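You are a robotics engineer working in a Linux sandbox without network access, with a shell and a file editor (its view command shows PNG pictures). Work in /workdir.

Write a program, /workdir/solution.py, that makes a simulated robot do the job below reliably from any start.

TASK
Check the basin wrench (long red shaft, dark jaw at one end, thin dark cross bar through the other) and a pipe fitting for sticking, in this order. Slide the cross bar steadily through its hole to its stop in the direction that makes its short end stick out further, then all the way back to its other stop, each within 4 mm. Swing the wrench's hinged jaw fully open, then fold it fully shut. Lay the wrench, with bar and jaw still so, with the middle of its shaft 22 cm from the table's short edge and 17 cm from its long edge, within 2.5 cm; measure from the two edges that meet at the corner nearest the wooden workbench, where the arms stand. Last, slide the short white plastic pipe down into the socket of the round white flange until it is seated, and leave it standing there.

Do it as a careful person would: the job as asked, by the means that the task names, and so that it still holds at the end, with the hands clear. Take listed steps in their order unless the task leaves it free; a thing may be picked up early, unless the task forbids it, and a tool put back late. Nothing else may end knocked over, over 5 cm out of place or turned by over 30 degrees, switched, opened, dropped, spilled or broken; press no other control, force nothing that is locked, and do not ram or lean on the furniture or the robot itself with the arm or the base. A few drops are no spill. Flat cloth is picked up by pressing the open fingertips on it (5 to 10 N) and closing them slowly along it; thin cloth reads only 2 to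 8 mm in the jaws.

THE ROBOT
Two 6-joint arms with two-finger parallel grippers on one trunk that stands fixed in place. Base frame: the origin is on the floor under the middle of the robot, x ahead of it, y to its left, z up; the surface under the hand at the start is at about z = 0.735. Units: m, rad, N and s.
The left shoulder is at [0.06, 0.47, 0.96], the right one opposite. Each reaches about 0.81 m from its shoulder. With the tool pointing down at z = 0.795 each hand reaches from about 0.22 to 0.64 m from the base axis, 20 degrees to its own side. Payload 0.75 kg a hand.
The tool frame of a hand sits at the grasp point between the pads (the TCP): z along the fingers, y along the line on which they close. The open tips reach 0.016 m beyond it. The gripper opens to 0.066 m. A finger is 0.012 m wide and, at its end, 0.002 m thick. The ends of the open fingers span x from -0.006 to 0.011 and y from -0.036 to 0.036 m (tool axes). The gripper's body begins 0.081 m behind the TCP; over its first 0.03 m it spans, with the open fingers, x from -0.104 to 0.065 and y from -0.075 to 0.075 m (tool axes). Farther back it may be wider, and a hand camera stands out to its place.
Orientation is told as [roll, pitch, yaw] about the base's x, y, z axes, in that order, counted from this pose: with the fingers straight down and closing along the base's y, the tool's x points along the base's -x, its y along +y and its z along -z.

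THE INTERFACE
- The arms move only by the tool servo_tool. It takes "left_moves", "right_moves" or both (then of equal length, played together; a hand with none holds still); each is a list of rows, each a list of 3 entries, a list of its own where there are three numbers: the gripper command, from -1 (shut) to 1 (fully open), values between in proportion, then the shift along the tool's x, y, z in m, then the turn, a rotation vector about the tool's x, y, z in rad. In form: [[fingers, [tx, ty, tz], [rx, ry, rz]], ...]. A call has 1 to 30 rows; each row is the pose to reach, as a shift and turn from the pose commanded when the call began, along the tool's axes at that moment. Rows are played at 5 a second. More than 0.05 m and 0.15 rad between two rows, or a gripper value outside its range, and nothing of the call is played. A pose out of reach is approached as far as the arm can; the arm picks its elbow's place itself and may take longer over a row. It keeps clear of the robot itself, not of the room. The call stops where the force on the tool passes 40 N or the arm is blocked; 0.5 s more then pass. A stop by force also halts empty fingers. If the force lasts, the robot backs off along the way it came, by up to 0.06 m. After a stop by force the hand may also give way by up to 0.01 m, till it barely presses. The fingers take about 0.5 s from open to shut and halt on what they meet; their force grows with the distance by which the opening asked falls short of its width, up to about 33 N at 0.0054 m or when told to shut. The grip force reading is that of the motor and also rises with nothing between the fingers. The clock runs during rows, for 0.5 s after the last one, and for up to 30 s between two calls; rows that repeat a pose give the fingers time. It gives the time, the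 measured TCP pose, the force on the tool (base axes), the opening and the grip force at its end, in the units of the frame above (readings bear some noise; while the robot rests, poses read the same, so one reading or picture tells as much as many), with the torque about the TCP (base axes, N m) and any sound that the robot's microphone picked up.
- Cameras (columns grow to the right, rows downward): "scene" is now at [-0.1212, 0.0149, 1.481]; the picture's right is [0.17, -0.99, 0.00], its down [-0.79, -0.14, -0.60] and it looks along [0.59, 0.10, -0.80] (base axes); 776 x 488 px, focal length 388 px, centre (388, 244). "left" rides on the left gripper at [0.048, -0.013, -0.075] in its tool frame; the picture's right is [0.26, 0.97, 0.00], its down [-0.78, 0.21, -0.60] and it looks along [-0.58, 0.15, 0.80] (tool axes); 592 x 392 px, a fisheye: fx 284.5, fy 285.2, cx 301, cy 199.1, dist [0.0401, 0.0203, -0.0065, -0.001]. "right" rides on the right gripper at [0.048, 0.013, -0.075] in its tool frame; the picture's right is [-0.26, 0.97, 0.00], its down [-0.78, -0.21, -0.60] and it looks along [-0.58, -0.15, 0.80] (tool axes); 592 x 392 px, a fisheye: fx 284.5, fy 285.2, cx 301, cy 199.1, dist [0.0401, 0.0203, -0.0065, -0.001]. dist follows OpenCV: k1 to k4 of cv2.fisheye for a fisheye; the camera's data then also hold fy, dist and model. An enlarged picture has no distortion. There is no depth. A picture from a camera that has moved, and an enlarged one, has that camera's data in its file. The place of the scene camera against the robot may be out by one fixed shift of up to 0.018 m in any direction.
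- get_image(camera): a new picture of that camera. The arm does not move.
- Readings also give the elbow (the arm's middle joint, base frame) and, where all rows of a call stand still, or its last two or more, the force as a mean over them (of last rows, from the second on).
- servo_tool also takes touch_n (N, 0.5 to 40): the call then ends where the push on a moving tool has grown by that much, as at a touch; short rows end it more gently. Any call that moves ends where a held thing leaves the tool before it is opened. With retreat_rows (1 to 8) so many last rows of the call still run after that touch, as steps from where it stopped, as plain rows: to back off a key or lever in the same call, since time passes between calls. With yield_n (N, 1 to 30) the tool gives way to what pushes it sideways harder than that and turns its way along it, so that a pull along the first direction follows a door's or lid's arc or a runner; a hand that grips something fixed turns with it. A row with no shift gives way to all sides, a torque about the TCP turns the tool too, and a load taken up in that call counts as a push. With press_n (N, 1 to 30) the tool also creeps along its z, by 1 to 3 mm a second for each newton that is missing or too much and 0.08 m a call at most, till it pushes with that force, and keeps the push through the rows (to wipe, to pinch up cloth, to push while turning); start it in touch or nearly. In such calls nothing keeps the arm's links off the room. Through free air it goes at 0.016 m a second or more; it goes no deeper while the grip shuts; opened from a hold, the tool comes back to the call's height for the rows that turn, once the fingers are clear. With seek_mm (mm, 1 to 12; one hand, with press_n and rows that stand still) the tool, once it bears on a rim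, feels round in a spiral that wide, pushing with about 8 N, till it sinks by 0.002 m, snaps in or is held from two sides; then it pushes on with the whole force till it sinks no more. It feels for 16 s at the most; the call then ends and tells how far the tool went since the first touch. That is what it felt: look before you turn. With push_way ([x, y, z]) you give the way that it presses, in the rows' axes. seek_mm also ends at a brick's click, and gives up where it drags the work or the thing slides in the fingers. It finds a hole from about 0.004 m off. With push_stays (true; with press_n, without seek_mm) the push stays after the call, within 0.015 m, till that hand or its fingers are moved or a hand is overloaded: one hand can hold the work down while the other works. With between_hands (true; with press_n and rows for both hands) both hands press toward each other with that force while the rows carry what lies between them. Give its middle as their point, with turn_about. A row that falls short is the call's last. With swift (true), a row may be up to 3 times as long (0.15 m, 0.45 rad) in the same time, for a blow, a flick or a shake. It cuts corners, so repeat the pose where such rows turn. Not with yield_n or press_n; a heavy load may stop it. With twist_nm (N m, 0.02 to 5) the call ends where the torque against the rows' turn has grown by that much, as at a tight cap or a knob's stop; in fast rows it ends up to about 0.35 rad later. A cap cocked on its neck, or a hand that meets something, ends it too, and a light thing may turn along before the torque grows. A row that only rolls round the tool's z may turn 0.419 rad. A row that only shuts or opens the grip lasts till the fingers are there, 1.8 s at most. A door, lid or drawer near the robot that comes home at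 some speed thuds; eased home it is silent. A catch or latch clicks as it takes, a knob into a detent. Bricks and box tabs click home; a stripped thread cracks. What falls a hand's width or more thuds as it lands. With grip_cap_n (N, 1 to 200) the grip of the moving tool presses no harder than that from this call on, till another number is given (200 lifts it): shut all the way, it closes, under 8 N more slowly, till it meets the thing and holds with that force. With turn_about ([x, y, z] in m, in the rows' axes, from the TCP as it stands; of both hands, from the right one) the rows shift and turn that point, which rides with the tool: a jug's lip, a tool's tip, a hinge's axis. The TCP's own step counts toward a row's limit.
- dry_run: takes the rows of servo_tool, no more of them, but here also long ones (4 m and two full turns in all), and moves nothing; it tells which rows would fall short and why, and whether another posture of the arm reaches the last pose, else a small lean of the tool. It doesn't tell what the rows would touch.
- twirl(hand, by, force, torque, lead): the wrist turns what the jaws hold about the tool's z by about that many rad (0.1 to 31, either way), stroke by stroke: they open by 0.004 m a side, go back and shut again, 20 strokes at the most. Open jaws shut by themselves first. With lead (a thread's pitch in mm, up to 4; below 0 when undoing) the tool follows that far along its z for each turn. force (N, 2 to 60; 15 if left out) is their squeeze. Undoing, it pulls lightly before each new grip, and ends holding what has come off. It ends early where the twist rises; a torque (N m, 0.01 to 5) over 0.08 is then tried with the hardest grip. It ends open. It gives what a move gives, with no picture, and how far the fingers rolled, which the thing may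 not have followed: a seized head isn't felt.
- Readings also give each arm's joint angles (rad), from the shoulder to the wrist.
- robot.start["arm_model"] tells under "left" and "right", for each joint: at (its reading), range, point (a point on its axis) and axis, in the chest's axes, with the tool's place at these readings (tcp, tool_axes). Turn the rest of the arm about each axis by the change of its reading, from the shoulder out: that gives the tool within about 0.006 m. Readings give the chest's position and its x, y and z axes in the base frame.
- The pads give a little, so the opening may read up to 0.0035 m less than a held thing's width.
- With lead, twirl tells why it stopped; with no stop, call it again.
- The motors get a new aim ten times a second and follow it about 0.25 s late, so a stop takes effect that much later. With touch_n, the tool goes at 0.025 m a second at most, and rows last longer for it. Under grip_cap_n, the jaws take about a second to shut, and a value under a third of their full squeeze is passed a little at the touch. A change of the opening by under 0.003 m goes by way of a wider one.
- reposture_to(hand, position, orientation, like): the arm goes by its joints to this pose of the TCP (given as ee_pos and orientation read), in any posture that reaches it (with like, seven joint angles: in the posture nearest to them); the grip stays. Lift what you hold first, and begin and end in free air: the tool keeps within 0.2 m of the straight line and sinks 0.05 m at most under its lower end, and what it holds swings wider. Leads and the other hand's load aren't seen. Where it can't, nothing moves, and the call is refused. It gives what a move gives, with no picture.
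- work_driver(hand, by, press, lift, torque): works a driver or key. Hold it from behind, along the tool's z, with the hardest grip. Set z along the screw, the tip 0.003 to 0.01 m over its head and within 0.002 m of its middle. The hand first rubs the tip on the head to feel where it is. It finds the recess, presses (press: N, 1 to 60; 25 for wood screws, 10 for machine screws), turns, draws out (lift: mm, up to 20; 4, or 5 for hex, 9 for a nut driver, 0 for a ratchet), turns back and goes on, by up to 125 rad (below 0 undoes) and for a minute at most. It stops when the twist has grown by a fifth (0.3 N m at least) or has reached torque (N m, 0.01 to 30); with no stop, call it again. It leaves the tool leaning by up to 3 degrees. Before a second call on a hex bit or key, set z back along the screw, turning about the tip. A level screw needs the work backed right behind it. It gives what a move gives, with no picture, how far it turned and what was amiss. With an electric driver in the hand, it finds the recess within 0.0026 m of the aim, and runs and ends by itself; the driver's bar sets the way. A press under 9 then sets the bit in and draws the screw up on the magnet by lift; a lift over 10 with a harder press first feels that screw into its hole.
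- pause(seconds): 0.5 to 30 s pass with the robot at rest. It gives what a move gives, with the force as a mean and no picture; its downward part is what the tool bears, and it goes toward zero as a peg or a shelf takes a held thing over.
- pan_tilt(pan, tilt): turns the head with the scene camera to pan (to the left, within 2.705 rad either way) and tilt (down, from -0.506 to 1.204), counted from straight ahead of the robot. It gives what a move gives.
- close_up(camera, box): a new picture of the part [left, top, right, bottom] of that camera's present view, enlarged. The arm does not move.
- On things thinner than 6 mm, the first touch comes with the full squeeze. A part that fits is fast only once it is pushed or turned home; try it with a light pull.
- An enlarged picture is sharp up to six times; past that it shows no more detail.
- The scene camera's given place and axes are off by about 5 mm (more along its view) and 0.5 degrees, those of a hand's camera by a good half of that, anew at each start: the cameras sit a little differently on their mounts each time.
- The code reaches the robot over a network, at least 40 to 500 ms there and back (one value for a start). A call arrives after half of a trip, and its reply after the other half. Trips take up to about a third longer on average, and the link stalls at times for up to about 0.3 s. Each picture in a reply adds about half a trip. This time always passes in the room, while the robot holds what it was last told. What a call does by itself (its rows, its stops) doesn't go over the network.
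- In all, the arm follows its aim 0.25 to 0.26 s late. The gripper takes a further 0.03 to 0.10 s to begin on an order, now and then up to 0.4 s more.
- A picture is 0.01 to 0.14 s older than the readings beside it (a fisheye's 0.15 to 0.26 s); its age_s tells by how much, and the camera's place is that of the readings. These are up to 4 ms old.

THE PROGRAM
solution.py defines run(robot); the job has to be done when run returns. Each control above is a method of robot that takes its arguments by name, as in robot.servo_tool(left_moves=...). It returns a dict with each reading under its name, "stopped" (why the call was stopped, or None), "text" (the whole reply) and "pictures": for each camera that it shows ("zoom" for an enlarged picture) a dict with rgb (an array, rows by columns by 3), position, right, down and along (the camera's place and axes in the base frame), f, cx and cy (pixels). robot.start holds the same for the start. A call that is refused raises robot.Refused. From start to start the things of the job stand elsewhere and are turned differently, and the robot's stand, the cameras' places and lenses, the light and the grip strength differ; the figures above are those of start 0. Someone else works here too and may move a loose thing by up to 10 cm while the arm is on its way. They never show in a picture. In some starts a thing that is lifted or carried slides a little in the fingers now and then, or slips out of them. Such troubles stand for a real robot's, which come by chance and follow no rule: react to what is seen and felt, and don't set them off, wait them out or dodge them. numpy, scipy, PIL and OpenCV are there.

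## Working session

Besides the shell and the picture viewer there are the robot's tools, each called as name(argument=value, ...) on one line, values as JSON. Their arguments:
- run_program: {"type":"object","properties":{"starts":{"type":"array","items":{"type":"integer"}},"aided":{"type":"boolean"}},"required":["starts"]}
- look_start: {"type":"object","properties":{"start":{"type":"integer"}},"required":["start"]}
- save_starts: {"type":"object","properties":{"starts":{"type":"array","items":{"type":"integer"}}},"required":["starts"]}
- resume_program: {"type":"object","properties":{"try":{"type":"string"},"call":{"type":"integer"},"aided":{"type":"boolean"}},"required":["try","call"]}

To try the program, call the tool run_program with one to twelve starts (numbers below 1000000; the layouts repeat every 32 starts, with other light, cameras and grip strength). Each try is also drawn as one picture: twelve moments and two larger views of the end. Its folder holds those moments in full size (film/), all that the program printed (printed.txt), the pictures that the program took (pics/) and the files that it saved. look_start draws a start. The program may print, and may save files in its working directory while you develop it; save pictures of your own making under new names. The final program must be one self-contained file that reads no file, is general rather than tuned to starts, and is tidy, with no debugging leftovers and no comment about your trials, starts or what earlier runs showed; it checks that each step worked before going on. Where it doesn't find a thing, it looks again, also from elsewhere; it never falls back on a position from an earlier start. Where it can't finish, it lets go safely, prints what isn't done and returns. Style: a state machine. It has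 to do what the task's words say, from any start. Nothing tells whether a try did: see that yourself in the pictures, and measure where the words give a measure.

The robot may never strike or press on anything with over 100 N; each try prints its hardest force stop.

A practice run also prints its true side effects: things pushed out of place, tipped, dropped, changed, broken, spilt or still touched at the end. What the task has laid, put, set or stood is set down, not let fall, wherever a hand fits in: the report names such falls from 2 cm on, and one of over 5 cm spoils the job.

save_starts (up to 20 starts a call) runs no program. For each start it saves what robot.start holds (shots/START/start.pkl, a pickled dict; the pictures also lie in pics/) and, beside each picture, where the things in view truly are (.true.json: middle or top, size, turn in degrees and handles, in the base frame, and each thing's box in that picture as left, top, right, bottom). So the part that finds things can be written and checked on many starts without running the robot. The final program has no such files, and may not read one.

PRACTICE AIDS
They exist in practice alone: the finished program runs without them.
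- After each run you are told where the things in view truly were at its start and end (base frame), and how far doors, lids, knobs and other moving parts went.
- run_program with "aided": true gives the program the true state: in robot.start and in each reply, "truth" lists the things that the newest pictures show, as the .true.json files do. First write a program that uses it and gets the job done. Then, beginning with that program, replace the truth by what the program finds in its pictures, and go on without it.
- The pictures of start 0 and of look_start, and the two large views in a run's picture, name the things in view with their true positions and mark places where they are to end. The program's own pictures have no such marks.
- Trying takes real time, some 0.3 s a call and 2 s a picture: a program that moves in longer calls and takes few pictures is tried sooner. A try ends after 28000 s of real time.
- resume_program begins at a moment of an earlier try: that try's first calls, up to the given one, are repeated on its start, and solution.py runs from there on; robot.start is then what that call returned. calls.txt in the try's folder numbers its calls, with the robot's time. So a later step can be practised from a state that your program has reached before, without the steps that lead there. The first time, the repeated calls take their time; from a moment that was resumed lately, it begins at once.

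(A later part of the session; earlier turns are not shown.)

```bash
cd /workdir && grep -n -A32 "== swing_jaw" runs/087_start501/out.txt | sed -n '20,60p' | cut -c1-260; grep -A30 "== slide_bar_out" runs/085_start482/out.txt | sed -n '18,34p' | cut -c1-260
```

```text
83-   track basin wrench [(0.37, 0.62, [-0.0, 1.0, 0.0, 10.0])]
84-   parts [0.55, 0.0, 0.69] [ 0.2  0.2  0.   1.4 10.   8.5] slide 4.5 jaw -1.1 -1.7 0.8
85-   down [-0.6  1.   0.2  1.   3.2 -2.1]
86-   down [-0.5  0.2 -0.2 -2.6  0.2  1.6]
87-   down [-0.4 -0.4  0.1 -3.7  0.6  2. ]
88-   held 0.0264 [-0.  -0.5  0.  -2.1 -0.5  2. ] W 396,128,745 y58 t0 | 0.0001 | 0.1 | P 397,-49,746 y-57 t0 | F 472,22,751 y-38 t0
89-   track flange [(0.43, 0.84, [-0.0, 0.0, 0.0, 0.0])]
90-   track white pipe [(0.4, 0.89, [-0.0, 0.0, 0.0, 0.0])]
91-   stroke 0.0264 W 402,126,745 y62 t0 | 0.0001 | 60.0 | P 397,-49,746 y-57 t0 | F 472,22,751 y-38 t0
92-   track basin wrench [(0.09, 0.54, [5.0, -3.0, 0.0, 31.0])]
93-   parts [0.5, 0.0, 0.57] [ 0.6  0.3  0.   5.3 10.  14.1] slide 4.5 jaw 46.5 49.4 0.54
94-   open True 56.9 W 402,126,745 y62 t0 | 0.0001 | 60.0 | P 397,-49,746 y-57 t0 | F 472,22,751 y-38 t0
95-   stroke 0.0264 W 401,127,745 y62 t0 | 0.0001 | -0.0 | P 397,-49,746 y-57 t0 | F 472,22,751 y-38 t0
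96-   track basin wrench [(0.28, 0.63, [-7.0, 1.0, 0.0, -35.0])]
--
104:== swing_jaw W 401,127,745 y62 t0 | 0.0001 | 0.0 | P 397,-49,746 y-57 t0 | F 472,22,751 y-38 t0
105-plan basin wrench 2 0.26 left [26. 38. 95.  0. 35. -1.]
106-   track basin wrench [(0.36, 0.66, [-1.0, 0.0, 0.0, 4.0])]
107-   parts [0.47, 0.0, 0.87] [ 0.1  0.1  0.   1.6 10.   7.5] slide 4.6 jaw -1.8 -1.8 0.88
108-   down [-0.4  0.8 -0.1 -2.6  2.6 -1.9]
109-   down [-0.5  0.4  0.4  2.9  1.4 -2.1]
110-   down [-0.3  0.  -0.6  1.3  2.   0.1]
111-   held 0.0266 [ 0.1 -0.2 -0.6  1.9 -0.7  0.2] W 400,126,745 y62 t0 | 0.0001 | 0.0 | P 397,-49,746 y-57 t0 | F 472,22,751 y-38 t0
112-   track flange [(0.46, 0.84, [-0.0, 1.0, 0.0, 0.0])]
113-   track white pipe [(0.4, 0.9, [-0.0, 0.0, 0.0, 1.0])]
114-   stroke 0.0266 W 407,123,745 y65 t0 | 0.0001 | 60.0 | P 399,-51,746 y-59 t0 | F 472,22,751 y-38 t0
115-   track basin wrench [(0.12, 0.62, [3.0, -3.0, 0.0, 26.0])]
116-   track basin wrench [(0.37, 0.65, [7.0, -4.0, 0.0, 54.0])]
117-   parts [0.59, 0.83, 0.47] [ 0.1  0.1  0.   1.1  0.3 12. ] slide -0.1 jaw 58.7 57.5 0.58
118-   open True 59.8 W 407,123,745 y65 t0 | 0.0001 | 60.0 | P 399,-51,746 y-59 t0 | F 472,22,751 y-38 t0
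119-   stroke 0.0265 W 402,126,745 y63 t0 | 0.0001 | -0.0 | P 399,-51,746 y-59 t0 | F 472,22,751 y-38 t0
120-   track basin wrench [(0.36, 0.66, [-6.0, 4.0, 0.0, -41.0])]
121-   parts [0.5, 0.0, 0.86] [ 0.1  0.1  0.   1.7 10.   7.5] slide 4.6 jaw -1.8 -1.7 0.86
122-== survey W 402,126,745 y63 t0 | 0.0001 | -0.0 | P 399,-51,746 y-59 t0 | F 472,22,751 y-38 t0
123-   track basin wrench [(0.45, 0.74, [1.0, -0.0, 0.0, -2.0])]
124-   parts [0.61, 0.81, 0.92] [ 0.1  0.1  0.   0.9  0.3 10.2] slide -0.2 jaw 0.7 -0.3 0.94
125-   track flange [(0.68, 0.94, [0.0, 0.0, 0.0, 0.0])]
126-   track white pipe [(0.41, 0.91, [1.0, -2.0, 0.0, -30.0])]
127-off goal [-10.3  86. ]
128-== lay_wrench W 402,126,745 y63 t0 | 0.0001 | -0.0 | P 399,-51,746 y-59 t0 | F 472,22,751 y-38 t0
129-berth 2.34 [0. 4.] 63.0
   parts [0.6, 0.0, 0.85] [ 0.3  0.4  0.   1.1 10.  24.3] slide -0.4 jaw -2.2 -0.8 0.87
plan basin wrench 1 0.05 left [57. 45. 81.  0. 54. 31.]
   track basin wrench [(0.4, 0.59, [-0.0, 0.0, 0.0, 4.0])]
   parts [0.47, 0.71, 0.71] [ 0.1  0.1  0.   1.   0.2 20.1] slide 8.9 jaw -2.2 3.9 0.78
   down [ 1.7 -0.   0.3  0.   1.4  1.9]
   down [-1.8  0.9 -2.   6.4  4.1 -0.7]
   down [ 0.8  0.6  0.4  2.4  0.7 -1.1]
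   held 0.0091 [ 1.2  0.   0.7  1.5 -1.1 -1.1] W 363,174,745 y59 t0 | 0.0085 | 0.7 | P 423,-58,746 y-161 t0 | F 419,78,751 y-48 t0
   track flange [(0.02, 0.49, [-18.0, 12.0, 0.0, 0.0])]
   track flange [(0.07, 0.72, [-0.0, 1.0, 0.0, 0.0])]
   find flange [(0.0, 0.42, [0.519, -0.003]), (0.0, 0.29, [0.382, -0.015]), (0.0, 0.23, [0.46, -0.033]), (0.0, 0.2, [0.444, -0.034]), (0.0, 0.38, [0.385, 0.092])]
   track white pipe [(0.41, 0.86, [-0.0, 0.0, 0.0, 1.0])]
   press 8.3
   stroke [-0.2 -1.8 -1.6 -0.1  3.8  1.2] 0.0091 W 367,167,745 y60 t2 | 0.03 | 0.7 | P 423,-58,746 y-161 t0 | F 419,78,751 y-48 t0
--
== slide_bar_out W 366,168,745 y60 t0 | 0.03 | 0.7 | P 423,-58,746 y-161 t0 | F 419,78,751 y-48 t0
plan basin wrench 1 0.07 left [  56.   47.   76.   -0.   56. -147.]
```

run_program(starts=[509,510,511,512,513,514,515,516,517,518,519,520], aided=true)

```text
start 509: the program ran to its end; ended at 393 s after 214 calls; force stops 0; side effects: none; picture: runs/088_start509/film.png
truly, at the start (base frame, m): wrench cross bar middle [0.251, 0.032, 0.744], slid to 0.008 (shut 0.0, open 0.03); wrench jaw middle [0.47, 0.198, 0.746], turned to 0.2 degrees (shut 0.0, open 60.0); basin wrench middle [0.362, 0.103, 0.745], turned 46.0 degrees; white pipe stub middle [0.355, -0.075, 0.746], turned 178.0 degrees; socket flange middle [0.462, 0.016, 0.751], turned 108.0 degrees; bagged supply tube middle [0.379, 0.251, 0.745], turned 43.0 degrees; large roller wheel middle [0.537, 0.104, 0.747], turned to 0.7 degrees (shut 0.0, open 360.0); rubber eraser block middle [0.552, -0.177, 0.747], turned 35.0 degrees; rubber stopper middle [0.574, -0.202, 0.746], turned 45.0 degrees; carpenter pencil middle [0.604, -0.139, 0.741], turned 27.0 degrees; midget wrench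 pouch middle [0.622, 0.021, 0.738], turned 44.0 degrees; steel coupler middle [0.604, -0.176, 0.744], turned 45.0 degrees; brad box middle [0.604, 0.318, 0.746], turned 108.0 degrees; spline roller middle [0.625, 0.1, 0.747], turned -3.0 degrees; large socket middle [0.637, -0.143, 0.748], turned 45.0 degrees; solder spool middle [0.681, 0.29, 0.756], turned 5.0 degrees
truly, at the end (base frame, m): wrench cross bar middle [0.3, -0.028, 0.744], slid to 0.0001 (shut 0.0, open 0.03); wrench jaw middle [0.51, 0.153, 0.746], turned to -0.0 degrees (shut 0.0, open 60.0); basin wrench middle [0.411, 0.048, 0.745], turned 51.0 degrees; folding table top [0.778, -0.141, 0.735], turned -45.0 degrees; white pipe stub middle [0.466, 0.011, 0.796], turned 102.0 degrees; socket flange middle [0.466, 0.011, 0.751], turned 108.0 degrees; bagged supply tube middle [0.379, 0.251, 0.745], turned 43.0 degrees
truly, parts that move: wrench cross bar slides from 0 (shut) to 30 (open) mm: 8 at the start, -0 to 30 on the way, 0.1 at the end; wrench jaw turns from 0 (shut) to 60 (open) degrees: 0.2 at the start, -0 to 60 on the way, -0 at the end; large roller wheel turns from 0 (shut) to 360 (open) degrees: 0.7 at the start, 0.7 to 0.7 on the way, 0.7 at the end; small roller wheel turns from 0 (shut) to 360 (open) degrees: 0.4 at the start, 0.4 to 0.4 on the way, 0.4 at the end; left tool box latch turns from 0 (shut) to 100 (open) degrees: 84 at the start, 84 to 84 on the way, 84 at the end
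Trouble: the basin wrench is not where it was
The job is done.

start 510: the program ran to its end; ended at 349 s after 186 calls; force stops 0; side effects: none; picture: runs/088_start510/film.png
truly, at the start (base frame, m): wrench cross bar middle [0.245, 0.032, 0.744], slid to 0.008 (shut 0.0, open 0.03); wrench jaw middle [0.464, 0.199, 0.746], turned to 0.2 degrees (shut 0.0, open 60.0); basin wrench middle [0.355, 0.104, 0.745], turned 46.0 degrees; white pipe stub middle [0.382, -0.068, 0.746], turned 14.0 degrees; socket flange middle [0.476, 0.062, 0.751], turned -45.0 degrees; bagged supply tube middle [0.344, 0.286, 0.745], turned 43.0 degrees; brad box middle [0.569, 0.353, 0.746], turned 108.0 degrees; large roller wheel middle [0.501, 0.14, 0.747], turned to 0.7 degrees (shut 0.0, open 360.0); solder spool middle [0.645, 0.325, 0.756], turned 5.0 degrees; torpedo level middle [0.647, 0.234, 0.747], turned 136.0 degrees; spline roller middle [0.59, 0.135, 0.747], turned -3.0 degrees; rubber eraser block middle [0.517, -0.142, 0.747], turned 35.0 degrees; large screwdriver middle [0.604, 0.193, 0.748], turned 153.0 degrees; square key middle [0.544, -0.14, 0.742], turned -56.0 degrees; rubber stopper middle [0.539, -0.167, 0.746], turned 45.0 degrees; dark nut middle [0.552, -0.13, 0.741], turned 45.0 degrees
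truly, at the end (base frame, m): wrench cross bar middle [0.272, 0.001, 0.744], slid to -0.0 (shut 0.0, open 0.03); wrench jaw middle [0.476, 0.187, 0.746], turned to -0.0 degrees (shut 0.0, open 60.0); basin wrench middle [0.38, 0.08, 0.745], turned 53.0 degrees; folding table top [0.742, -0.106, 0.735], turned -45.0 degrees; white pipe stub middle [0.479, 0.07, 0.796], turned -56.0 degrees; socket flange middle [0.479, 0.07, 0.751], turned -48.0 degrees; bagged supply tube middle [0.344, 0.286, 0.745], turned 43.0 degrees; left tool box latch middle [0.701, -0.408, 0.924], turned to 84.0 degrees (shut 0.0, open 100.0); brad box middle [0.569, 0.353, 0.746], turned 108.0 degrees
truly, parts that move: wrench cross bar slides from 0 (shut) to 30 (open) mm: 8 at the start, -0 to 30 on the way, -0 at the end; wrench jaw turns from 0 (shut) to 60 (open) degrees: 0.2 at the start, -0 to 60 on the way, -0 at the end; large roller wheel turns from 0 (shut) to 360 (open) degrees: 0.7 at the start, 0.7 to 0.7 on the way, 0.7 at the end; left tool box latch turns from 0 (shut) to 100 (open) degrees: 84 at the start, 84 to 84 on the way, 84 at the end; small roller wheel turns from 0 (shut) to 360 (open) degrees: 0.4 at the start, 0.4 to 0.4 on the way, 0.4 at the end
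The job is done.

start 511: the program ran to its end; ended at 368 s after 211 calls; force stops 0; side effects: none; picture: runs/088_start511/film.png
truly, at the start (base frame, m): wrench cross bar middle [0.284, 0.058, 0.744], slid to 0.008 (shut 0.0, open 0.03); wrench jaw middle [0.503, 0.225, 0.746], turned to 0.2 degrees (shut 0.0, open 60.0); basin wrench middle [0.395, 0.129, 0.745], turned 46.0 degrees; white pipe stub middle [0.494, -0.069, 0.746], turned -35.0 degrees; socket flange middle [0.511, 0.027, 0.751], turned -45.0 degrees; bagged supply tube middle [0.379, 0.251, 0.745], turned 43.0 degrees; large roller wheel middle [0.537, 0.104, 0.747], turned to 0.7 degrees (shut 0.0, open 360.0); brad box middle [0.604, 0.318, 0.746], turned 108.0 degrees; rubber eraser block middle [0.552, -0.177, 0.747], turned 35.0 degrees; square key middle [0.58, -0.175, 0.742], turned -56.0 degrees; carpenter pencil middle [0.604, -0.139, 0.741], turned 27.0 degrees; rubber stopper middle [0.574, -0.202, 0.746], turned 45.0 degrees; brass slug middle [0.6, -0.156, 0.741], turned 45.0 degrees; midget wrench pouch middle [0.622, 0.021, 0.738], turned 44.0 degrees; steel coupler middle [0.604, -0.176, 0.744], turned 45.0 degrees; spline roller middle [0.625, 0.1, 0.747], turned -3.0 degrees
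truly, at the end (base frame, m): wrench cross bar middle [0.322, -0.053, 0.744], slid to 0.0006 (shut 0.0, open 0.03); wrench jaw middle [0.5, 0.159, 0.746], turned to -0.0 degrees (shut 0.0, open 60.0); basin wrench middle [0.418, 0.04, 0.745], turned 61.0 degrees; white pipe stub middle [0.512, 0.022, 0.796], turned -152.0 degrees; socket flange middle [0.512, 0.022, 0.751], turned -43.0 degrees; bagged supply tube middle [0.379, 0.251, 0.745], turned 43.0 degrees
truly, parts that move: wrench cross bar slides from 0 (shut) to 30 (open) mm: 8 at the start, -0 to 30 on the way, 0.6 at the end; wrench jaw turns from 0 (shut) to 60 (open) degrees: 0.2 at the start, -0 to 60 on the way, -0 at the end; large roller wheel turns from 0 (shut) to 360 (open) degrees: 0.7 at the start, 0.7 to 0.7 on the way, 0.7 at the end; small roller wheel turns from 0 (shut) to 360 (open) degrees: 0.4 at the start, 0.4 to 0.4 on the way, 0.4 at the end
The job is done.

start 512: the program ran to its end; ended at 412 s after 229 calls; force stops 0; side effects: none; picture: runs/088_start512/film.png
truly, at the start (base frame, m): wrench cross bar middle [0.262, -0.024, 0.744], slid to 0.008 (shut 0.0, open 0.03); wrench jaw middle [0.481, 0.143, 0.746], turned to 0.2 degrees (shut 0.0, open 60.0); basin wrench middle [0.373, 0.048, 0.745], turned 46.0 degrees; white pipe stub middle [0.425, -0.033, 0.746], turned -32.0 degrees; socket flange middle [0.511, 0.026, 0.751], turned -45.0 degrees; bagged supply tube middle [0.379, 0.251, 0.745], turned 43.0 degrees; rubber eraser block middle [0.552, -0.177, 0.747], turned 35.0 degrees; large roller wheel middle [0.537, 0.104, 0.747], turned to 0.7 degrees (shut 0.0, open 360.0); square key middle [0.58, -0.175, 0.742], turned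 -56.0 degrees; rubber stopper middle [0.574, -0.202, 0.746], turned 45.0 degrees; brad box middle [0.604, 0.317, 0.746], turned 108.0 degrees; carpenter pencil middle [0.604, -0.139, 0.741], turned 27.0 degrees; brass slug middle [0.6, -0.157, 0.741], turned 45.0 degrees; steel coupler middle [0.604, -0.177, 0.744], turned 45.0 degrees; rubber washer middle [0.623, -0.156, 0.74], turned 45.0 degrees; large socket middle [0.636, -0.143, 0.748], turned 45.0 degrees
truly, at the end (base frame, m): wrench cross bar middle [0.439, -0.096, 0.744], slid to 0.0001 (shut 0.0, open 0.03); wrench jaw middle [0.366, 0.17, 0.746], turned to 0.2 degrees (shut 0.0, open 60.0); basin wrench middle [0.418, 0.036, 0.745], turned 116.0 degrees; folding table top [0.778, -0.141, 0.735], turned -45.0 degrees; white pipe stub middle [0.513, 0.025, 0.796], turned -107.0 degrees; socket flange middle [0.513, 0.025, 0.751], turned -46.0 degrees; bagged supply tube middle [0.379, 0.251, 0.745], turned 43.0 degrees
truly, parts that move: wrench cross bar slides from 0 (shut) to 30 (open) mm: 8 at the start, -0 to 30 on the way, 0.1 at the end; wrench jaw turns from 0 (shut) to 60 (open) degrees: 0.2 at the start, -0 to 60 on the way, 0.2 at the end; large roller wheel turns from 0 (shut) to 360 (open) degrees: 0.7 at the start, 0.7 to 0.7 on the way, 0.7 at the end; small roller wheel turns from 0 (shut) to 360 (open) degrees: 0.4 at the start, 0.4 to 0.4 on the way, 0.4 at the end
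Trouble: the fingers missed the basin wrench
The job is done.

start 513: the program ran to its end; ended at 429 s after 257 calls; force stops 1, the hardest at 40 N; side effects: none; picture: runs/088_start513/film.png
truly, at the start (base frame, m): wrench cross bar middle [0.243, 0.091, 0.744], slid to 0.008 (shut 0.0, open 0.03); wrench jaw middle [0.461, 0.258, 0.746], turned to 0.2 degrees (shut 0.0, open 60.0); basin wrench middle [0.353, 0.162, 0.745], turned 46.0 degrees; white pipe stub middle [0.358, -0.076, 0.746], turned 89.0 degrees; socket flange middle [0.419, 0.059, 0.751], turned 163.0 degrees; bagged supply tube middle [0.344, 0.286, 0.745], turned 43.0 degrees; brad box middle [0.569, 0.353, 0.746], turned 108.0 degrees; solder spool middle [0.645, 0.325, 0.756], turned 5.0 degrees; large roller wheel middle [0.501, 0.14, 0.747], turned to 0.7 degrees (shut 0.0, open 360.0); torpedo level middle [0.647, 0.234, 0.747], turned 136.0 degrees; spline roller middle [0.59, 0.135, 0.747], turned -3.0 degrees; rubber eraser block middle [0.517, -0.142, 0.747], turned 35.0 degrees; large screwdriver middle [0.604, 0.193, 0.748], turned 153.0 degrees; bagged drain plug middle [0.73, 0.245, 0.775], turned -45.0 degrees; square key middle [0.544, -0.14, 0.742], turned -56.0 degrees; rubber stopper middle [0.539, -0.167, 0.746], turned 45.0 degrees
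truly, at the end (base frame, m): wrench cross bar middle [0.267, 0.002, 0.744], slid to 0.0 (shut 0.0, open 0.03); wrench jaw middle [0.474, 0.186, 0.746], turned to -0.0 degrees (shut 0.0, open 60.0); basin wrench middle [0.376, 0.08, 0.745], turned 52.0 degrees; folding table top [0.743, -0.106, 0.735], turned -45.0 degrees; white pipe stub middle [0.439, 0.041, 0.796], turned 69.0 degrees; socket flange middle [0.439, 0.041, 0.751], turned 166.0 degrees; bagged supply tube middle [0.344, 0.286, 0.745], turned 43.0 degrees; brad box middle [0.569, 0.353, 0.746], turned 108.0 degrees; left tool box latch middle [0.701, -0.408, 0.924], turned to 84.0 degrees (shut 0.0, open 100.0)
truly, parts that move: wrench cross bar slides from 0 (shut) to 30 (open) mm: 8 at the start, -0 to 30 on the way, 0 at the end; wrench jaw turns from 0 (shut) to 60 (open) degrees: 0.2 at the start, -0 to 60 on the way, -0 at the end; large roller wheel turns from 0 (shut) to 360 (open) degrees: 0.7 at the start, 0.7 to 0.7 on the way, 0.7 at the end; left tool box latch turns from 0 (shut) to 100 (open) degrees: 84 at the start, 84 to 84 on the way, 84 at the end; small roller wheel turns from 0 (shut) to 360 (open) degrees: 0.4 at the start, 0.4 to 0.4 on the way, 0.4 at the end
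Trouble: the left arm was stopped: stopped in row 5 (left hand): the force on the tool passed its limit at 40 N (the readings are from after the stop); the commanded pose is now the measured one
The job is done.

start 514: the program ran to its end; ended at 519 s after 242 calls; force stops 0; side effects: none; picture: runs/088_start514/film.png
truly, at the start (base frame, m): wrench cross bar middle [0.25, 0.102, 0.744], slid to 0.008 (shut 0.0, open 0.03); wrench jaw middle [0.469, 0.269, 0.746], turned to 0.2 degrees (shut 0.0, open 60.0); basin wrench middle [0.36, 0.174, 0.745], turned 46.0 degrees; white pipe stub middle [0.423, -0.058, 0.746], turned -161.0 degrees; socket flange middle [0.419, 0.078, 0.751], turned -48.0 degrees; bagged supply tube middle [0.344, 0.286, 0.745], turned 43.0 degrees; rubber eraser block middle [0.517, -0.142, 0.747], turned 35.0 degrees; midget wrench pouch middle [0.587, 0.056, 0.738], turned 44.0 degrees; brad box middle [0.569, 0.353, 0.746], turned 108.0 degrees; rubber stopper middle [0.539, -0.167, 0.746], turned 45.0 degrees; spline roller middle [0.59, 0.135, 0.747], turned -3.0 degrees; steel coupler middle [0.569, -0.141, 0.744], turned 45.0 degrees; large socket middle [0.601, -0.108, 0.748], turned 45.0 degrees; solder spool middle [0.645, 0.325, 0.756], turned 5.0 degrees; torpedo level middle [0.647, 0.234, 0.747], turned 136.0 degrees; medium wrench middle [0.672, -0.023, 0.742], turned 45.0 degrees
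truly, at the end (base frame, m): wrench cross bar middle [0.28, -0.014, 0.744], slid to 0.0 (shut 0.0, open 0.03); wrench jaw middle [0.455, 0.2, 0.746], turned to 0.0 degrees (shut 0.0, open 60.0); basin wrench middle [0.375, 0.08, 0.745], turned 61.0 degrees; white pipe stub middle [0.449, 0.074, 0.796], turned 161.0 degrees; socket flange middle [0.449, 0.074, 0.751], turned -50.0 degrees; bagged supply tube middle [0.344, 0.286, 0.745], turned 43.0 degrees; left tool box latch middle [0.701, -0.408, 0.924], turned to 84.0 degrees (shut 0.0, open 100.0)
truly, parts that move: wrench cross bar slides from 0 (shut) to 30 (open) mm: 8 at the start, -0 to 30 on the way, 0 at the end; wrench jaw turns from 0 (shut) to 60 (open) degrees: 0.2 at the start, -0 to 60 on the way, 0 at the end; left tool box latch turns from 0 (shut) to 100 (open) degrees: 84 at the start, 84 to 84 on the way, 84 at the end; large roller wheel turns from 0 (shut) to 360 (open) degrees: 0.7 at the start, 0.7 to 0.7 on the way, 0.7 at the end; small roller wheel turns from 0 (shut) to 360 (open) degrees: 0.4 at the start, 0.4 to 0.4 on the way, 0.4 at the end
The job is done.

start 515: the program ran to its end; ended at 464 s after 233 calls; force stops 0; side effects: none; picture: runs/088_start515/film.png
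truly, at the start (base frame, m): wrench cross bar middle [0.299, 0.085, 0.745], slid to 0.008 (shut 0.0, open 0.03); wrench jaw middle [0.518, 0.252, 0.746], turned to 0.2 degrees (shut 0.0, open 60.0); basin wrench middle [0.41, 0.156, 0.745], turned 46.0 degrees; white pipe stub middle [0.429, -0.156, 0.746], turned 11.0 degrees; socket flange middle [0.436, 0.045, 0.751], turned 44.0 degrees; bagged supply tube middle [0.379, 0.251, 0.745], turned 43.0 degrees; large roller wheel middle [0.536, 0.103, 0.747], turned to 0.8 degrees (shut 0.0, open 360.0); brad box middle [0.604, 0.317, 0.746], turned 108.0 degrees; rubber eraser block middle [0.552, -0.177, 0.747], turned 35.0 degrees; square key middle [0.58, -0.175, 0.742], turned -56.0 degrees; midget wrench pouch middle [0.622, 0.021, 0.738], turned 44.0 degrees; carpenter pencil middle [0.604, -0.139, 0.741], turned 27.0 degrees; rubber stopper middle [0.574, -0.202, 0.746], turned 45.0 degrees; spline roller middle [0.625, 0.099, 0.747], turned -3.0 degrees; steel coupler middle [0.604, -0.177, 0.744], turned 45.0 degrees; rubber washer middle [0.623, -0.156, 0.74], turned 45.0 degrees
truly, at the end (base frame, m): wrench cross bar middle [0.417, -0.095, 0.744], slid to 0.0005 (shut 0.0, open 0.03); wrench jaw middle [0.363, 0.176, 0.746], turned to 1.3 degrees (shut 0.0, open 60.0); basin wrench middle [0.405, 0.038, 0.745], turned 112.0 degrees; folding table top [0.778, -0.141, 0.735], turned -45.0 degrees; white pipe stub middle [0.461, 0.074, 0.796], turned -56.0 degrees; socket flange middle [0.461, 0.074, 0.751], turned 43.0 degrees; bagged supply tube middle [0.377, 0.254, 0.745], turned 42.0 degrees
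truly, parts that move: wrench cross bar slides from 0 (shut) to 30 (open) mm: 8 at the start, 0.4 to 30 on the way, 0.5 at the end; wrench jaw turns from 0 (shut) to 60 (open) degrees: 0.2 at the start, -0 to 60 on the way, 1.3 at the end; large roller wheel turns from 0 (shut) to 360 (open) degrees: 0.8 at the start, 0.8 to 0.8 on the way, 0.8 at the end; small roller wheel turns from 0 (shut) to 360 (open) degrees: 0.1 at the start, 0.1 to 0.1 on the way, 0.1 at the end; left tool box latch turns from 0 (shut) to 100 (open) degrees: 84 at the start, 84 to 84 on the way, 84 at the end
The job is done.

start 516: the program ran to its end; ended at 351 s after 210 calls; force stops 0; side effects: none; picture: runs/088_start516/film.png
truly, at the start (base frame, m): wrench cross bar middle [0.232, 0.001, 0.744], slid to 0.008 (shut 0.0, open 0.03); wrench jaw middle [0.451, 0.168, 0.746], turned to 0.2 degrees (shut 0.0, open 60.0); basin wrench middle [0.343, 0.072, 0.745], turned 46.0 degrees; white pipe stub middle [0.368, -0.037, 0.746], turned 60.0 degrees; socket flange middle [0.447, 0.071, 0.751], turned 38.0 degrees; bagged supply tube middle [0.344, 0.286, 0.745], turned 43.0 degrees; large roller wheel middle [0.501, 0.14, 0.747], turned to 0.7 degrees (shut 0.0, open 360.0); brad box middle [0.569, 0.353, 0.746], turned 108.0 degrees; spline roller middle [0.59, 0.135, 0.747], turned -3.0 degrees; solder spool middle [0.645, 0.325, 0.756], turned 5.0 degrees; torpedo level middle [0.647, 0.234, 0.747], turned 136.0 degrees; rubber eraser block middle [0.517, -0.142, 0.747], turned 35.0 degrees; large screwdriver middle [0.604, 0.193, 0.748], turned 153.0 degrees; midget wrench pouch middle [0.587, 0.056, 0.738], turned 44.0 degrees; square key middle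 [0.544, -0.14, 0.742], turned -56.0 degrees; rubber stopper middle [0.539, -0.167, 0.746], turned 45.0 degrees
truly, at the end (base frame, m): wrench cross bar middle [0.273, -0.003, 0.744], slid to 0.0006 (shut 0.0, open 0.03); wrench jaw middle [0.471, 0.191, 0.746], turned to -0.0 degrees (shut 0.0, open 60.0); basin wrench middle [0.378, 0.08, 0.745], turned 55.0 degrees; folding table top [0.742, -0.106, 0.735], turned -45.0 degrees; white pipe stub middle [0.451, 0.067, 0.796], turned 64.0 degrees; socket flange middle [0.451, 0.067, 0.751], turned 39.0 degrees; bagged supply tube middle [0.344, 0.286, 0.745], turned 43.0 degrees
truly, parts that move: wrench cross bar slides from 0 (shut) to 30 (open) mm: 8 at the start, -0 to 30 on the way, 0.6 at the end; wrench jaw turns from 0 (shut) to 60 (open) degrees: 0.2 at the start, -0 to 60 on the way, -0 at the end; large roller wheel turns from 0 (shut) to 360 (open) degrees: 0.7 at the start, 0.7 to 0.7 on the way, 0.7 at the end; left tool box latch turns from 0 (shut) to 100 (open) degrees: 84 at the start, 84 to 84 on the way, 84 at the end; small roller wheel turns from 0 (shut) to 360 (open) degrees: 0.4 at the start, 0.4 to 0.4 on the way, 0.4 at the end
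The job is done.

start 517: the program ran to its end; ended at 377 s after 196 calls; force stops 0; side effects: none; picture: runs/088_start517/film.png
truly, at the start (base frame, m): wrench cross bar middle [0.248, -0.08, 0.744], slid to 0.008 (shut 0.0, open 0.03); wrench jaw middle [0.521, -0.117, 0.746], turned to 0.2 degrees (shut 0.0, open 60.0); basin wrench middle [0.376, -0.108, 0.745], turned 1.0 degrees; folding table top [0.45, -0.6, 0.735], turned -90.0 degrees; white pipe stub middle [0.252, -0.333, 0.746], turned -4.0 degrees; socket flange middle [0.38, -0.293, 0.751], turned -90.0 degrees; amber screwdriver middle [0.399, -0.453, 0.751], turned -179.0 degrees; yellow pencil middle [0.412, -0.441, 0.744], turned -177.0 degrees; midget wrench pouch middle [0.455, -0.375, 0.738], turned -1.0 degrees; flux brush middle [0.327, -0.445, 0.741], turned 3.0 degrees; large socket middle [0.349, -0.501, 0.748], turned 0.0 degrees; thin wrench middle [0.455, -0.479, 0.745], turned -4.0 degrees; half-inch wrench middle [0.458, -0.467, 0.741], turned 0.0 degrees; carpenter pencil middle [0.329, -0.475, 0.741], turned -18.0 degrees; small socket middle [0.503, -0.45, 0.75], turned 0.0 degrees; brass slug middle [0.314, -0.485, 0.741], turned 0.0 degrees
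truly, at the end (base frame, m): wrench cross bar middle [0.201, -0.188, 0.744], slid to 0.0003 (shut 0.0, open 0.03); wrench jaw middle [0.477, -0.21, 0.746], turned to -0.0 degrees (shut 0.0, open 60.0); basin wrench middle [0.333, -0.213, 0.745], turned 6.0 degrees; folding table top [0.45, -0.6, 0.735], turned -90.0 degrees; white pipe stub middle [0.353, -0.278, 0.796], turned 25.0 degrees; socket flange middle [0.353, -0.278, 0.751], turned -86.0 degrees; left tool box latch middle [0.207, -0.784, 0.924], turned to 84.0 degrees (shut 0.0, open 100.0); steel coupler middle [0.302, -0.502, 0.744], turned 0.0 degrees; rubber stopper middle [0.263, -0.499, 0.746], turned 0.0 degrees; large socket middle [0.349, -0.501, 0.748], turned 0.0 degrees; wooden dowel middle [0.292, -0.591, 0.741], turned -2.0 degrees; rubber eraser block middle [0.265, -0.466, 0.747], turned -10.0 degrees; pocket screwdriver middle [0.333, -0.607, 0.744], turned -4.0 degrees; brass slug middle [0.314, -0.485, 0.741], turned 0.0 degrees; rubber washer middle [0.33, -0.5, 0.74], turned 0.0 degrees; square key middle [0.286, -0.484, 0.742], turned -101.0 degrees
truly, parts that move: wrench cross bar slides from 0 (shut) to 30 (open) mm: 8 at the start, -0 to 30 on the way, 0.3 at the end; wrench jaw turns from 0 (shut) to 60 (open) degrees: 0.2 at the start, -0 to 60 on the way, -0 at the end; left tool box latch turns from 0 (shut) to 100 (open) degrees: 84 at the start, 84 to 84 on the way, 84 at the end; large roller wheel turns from 0 (shut) to 360 (open) degrees: 0.7 at the start, 0.7 to 0.7 on the way, 0.7 at the end; small roller wheel turns from 0 (shut) to 360 (open) degrees: 0.4 at the start, 0.4 to 0.4 on the way, 0.4 at the end
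Trouble: something near the white pipe has been moved
The job is done.

start 518: the program ran to its end; ended at 435 s after 207 calls; force stops 0; side effects: none; picture: runs/088_start518/film.png
truly, at the start (base frame, m): wrench cross bar middle [0.255, 0.067, 0.744], slid to 0.008 (shut 0.0, open 0.03); wrench jaw middle [0.474, 0.234, 0.746], turned to 0.2 degrees (shut 0.0, open 60.0); basin wrench middle [0.365, 0.139, 0.745], turned 46.0 degrees; white pipe stub middle [0.414, -0.105, 0.746], turned 50.0 degrees; socket flange middle [0.47, 0.03, 0.751], turned -49.0 degrees; bagged supply tube middle [0.379, 0.251, 0.745], turned 43.0 degrees; brad box middle [0.604, 0.317, 0.746], turned 108.0 degrees; solder spool middle [0.681, 0.29, 0.756], turned 5.0 degrees; rubber eraser block middle [0.552, -0.177, 0.747], turned 35.0 degrees; large roller wheel middle [0.537, 0.104, 0.747], turned to 0.7 degrees (shut 0.0, open 360.0); square key middle [0.58, -0.175, 0.742], turned -56.0 degrees; rubber stopper middle [0.574, -0.202, 0.746], turned 45.0 degrees; carpenter pencil middle [0.604, -0.139, 0.741], turned 27.0 degrees; brass slug middle [0.6, -0.157, 0.741], turned 45.0 degrees; torpedo level middle [0.683, 0.198, 0.747], turned 136.0 degrees; steel coupler middle [0.604, -0.177, 0.744], turned 45.0 degrees
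truly, at the end (base frame, m): wrench cross bar middle [0.335, -0.064, 0.744], slid to 0.0001 (shut 0.0, open 0.03); wrench jaw middle [0.471, 0.177, 0.746], turned to -0.0 degrees (shut 0.0, open 60.0); basin wrench middle [0.413, 0.044, 0.745], turned 71.0 degrees; folding table top [0.778, -0.141, 0.735], turned -45.0 degrees; white pipe stub middle [0.479, 0.036, 0.796], turned -9.0 degrees; socket flange middle [0.479, 0.037, 0.751], turned -50.0 degrees; bagged supply tube middle [0.379, 0.251, 0.745], turned 43.0 degrees
truly, parts that move: wrench cross bar slides from 0 (shut) to 30 (open) mm: 8 at the start, -0 to 30 on the way, 0.1 at the end; wrench jaw turns from 0 (shut) to 60 (open) degrees: 0.2 at the start, -0 to 60 on the way, -0 at the end; large roller wheel turns from 0 (shut) to 360 (open) degrees: 0.7 at the start, 0.7 to 0.7 on the way, 0.7 at the end; small roller wheel turns from 0 (shut) to 360 (open) degrees: 0.4 at the start, 0.4 to 0.4 on the way, 0.4 at the end
Trouble: something near the basin wrench has been moved
The job is done.

start 519: the program ran to its end; ended at 381 s after 206 calls; force stops 0; side effects: none; picture: runs/088_start519/film.png
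truly, at the start (base frame, m): wrench cross bar middle [0.241, -0.01, 0.744], slid to 0.008 (shut 0.0, open 0.03); wrench jaw middle [0.46, 0.157, 0.746], turned to 0.2 degrees (shut 0.0, open 60.0); basin wrench middle [0.352, 0.062, 0.745], turned 46.0 degrees; white pipe stub middle [0.412, -0.135, 0.746], turned 87.0 degrees; socket flange middle [0.453, 0.021, 0.751], turned 133.0 degrees; bagged supply tube middle [0.379, 0.251, 0.745], turned 43.0 degrees; large roller wheel middle [0.537, 0.104, 0.747], turned to 0.7 degrees (shut 0.0, open 360.0); brad box middle [0.604, 0.317, 0.746], turned 108.0 degrees; spline roller middle [0.625, 0.099, 0.747], turned -3.0 degrees; midget wrench pouch middle [0.622, 0.021, 0.738], turned 44.0 degrees; torpedo level middle [0.683, 0.198, 0.747], turned 136.0 degrees; solder spool middle [0.681, 0.29, 0.756], turned 5.0 degrees; large screwdriver middle [0.639, 0.158, 0.748], turned 153.0 degrees; small roller wheel middle [0.713, 0.095, 0.747], turned to 0.4 degrees (shut 0.0, open 360.0); rubber eraser block middle [0.552, -0.177, 0.747], turned 35.0 degrees; amber screwdriver middle [0.638, -0.074, 0.751], turned -134.0 degrees
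truly, at the end (base frame, m): wrench cross bar middle [0.314, -0.045, 0.744], slid to 0.0 (shut 0.0, open 0.03); wrench jaw middle [0.503, 0.157, 0.746], turned to 0.1 degrees (shut 0.0, open 60.0); basin wrench middle [0.415, 0.042, 0.745], turned 58.0 degrees; white pipe stub middle [0.472, 0.014, 0.796], turned -66.0 degrees; socket flange middle [0.472, 0.014, 0.751], turned 135.0 degrees; bagged supply tube middle [0.379, 0.251, 0.745], turned 43.0 degrees
truly, parts that move: wrench cross bar slides from 0 (shut) to 30 (open) mm: 8 at the start, -0 to 30 on the way, 0 at the end; wrench jaw turns from 0 (shut) to 60 (open) degrees: 0.2 at the start, 0 to 60 on the way, 0.1 at the end; large roller wheel turns from 0 (shut) to 360 (open) degrees: 0.7 at the start, 0.7 to 0.7 on the way, 0.7 at the end; small roller wheel turns from 0 (shut) to 360 (open) degrees: 0.4 at the start, 0.4 to 0.4 on the way, 0.4 at the end; left tool box latch turns from 0 (shut) to 100 (open) degrees: 84 at the start, 84 to 84 on the way, 84 at the end
The job is done.

start 520: the program ran to its end; ended at 380 s after 209 calls; force stops 0; side effects: none; picture: runs/088_start520/film.png
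truly, at the start (base frame, m): wrench cross bar middle [0.275, 0.003, 0.744], slid to 0.008 (shut 0.0, open 0.03); wrench jaw middle [0.494, 0.17, 0.746], turned to 0.2 degrees (shut 0.0, open 60.0); basin wrench middle [0.386, 0.075, 0.745], turned 46.0 degrees; white pipe stub middle [0.456, -0.203, 0.746], turned 134.0 degrees; socket flange middle [0.462, 0.018, 0.751], turned 44.0 degrees; bagged supply tube middle [0.379, 0.251, 0.745], turned 43.0 degrees; rubber eraser block middle [0.552, -0.177, 0.747], turned 35.0 degrees; square key middle [0.58, -0.175, 0.742], turned -56.0 degrees; rubber stopper middle [0.574, -0.202, 0.746], turned 45.0 degrees; carpenter pencil middle [0.604, -0.139, 0.741], turned 27.0 degrees; brad box middle [0.604, 0.317, 0.746], turned 108.0 degrees; steel coupler middle [0.604, -0.177, 0.744], turned 45.0 degrees; large roller wheel middle [0.537, 0.104, 0.747], turned to 0.7 degrees (shut 0.0, open 360.0); rubber washer middle [0.623, -0.156, 0.74], turned 45.0 degrees; large socket middle [0.636, -0.143, 0.748], turned 45.0 degrees; midget wrench pouch middle [0.622, 0.021, 0.738], turned 44.0 degrees
truly, at the end (base frame, m): wrench cross bar middle [0.311, -0.037, 0.744], slid to 0.0009 (shut 0.0, open 0.03); wrench jaw middle [0.497, 0.166, 0.746], turned to 0.0 degrees (shut 0.0, open 60.0); basin wrench middle [0.41, 0.051, 0.745], turned 58.0 degrees; folding table top [0.778, -0.141, 0.735], turned -45.0 degrees; white pipe stub middle [0.463, 0.016, 0.796], turned 161.0 degrees; socket flange middle [0.463, 0.016, 0.751], turned 44.0 degrees; bagged supply tube middle [0.379, 0.251, 0.745], turned 43.0 degrees
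truly, parts that move: wrench cross bar slides from 0 (shut) to 30 (open) mm: 8 at the start, -0 to 30 on the way, 0.9 at the end; wrench jaw turns from 0 (shut) to 60 (open) degrees: 0.2 at the start, -0 to 60 on the way, 0 at the end; large roller wheel turns from 0 (shut) to 360 (open) degrees: 0.7 at the start, 0.7 to 0.7 on the way, 0.7 at the end; small roller wheel turns from 0 (shut) to 360 (open) degrees: 0.4 at the start, 0.4 to 0.4 on the way, 0.4 at the end
The job is done.
```

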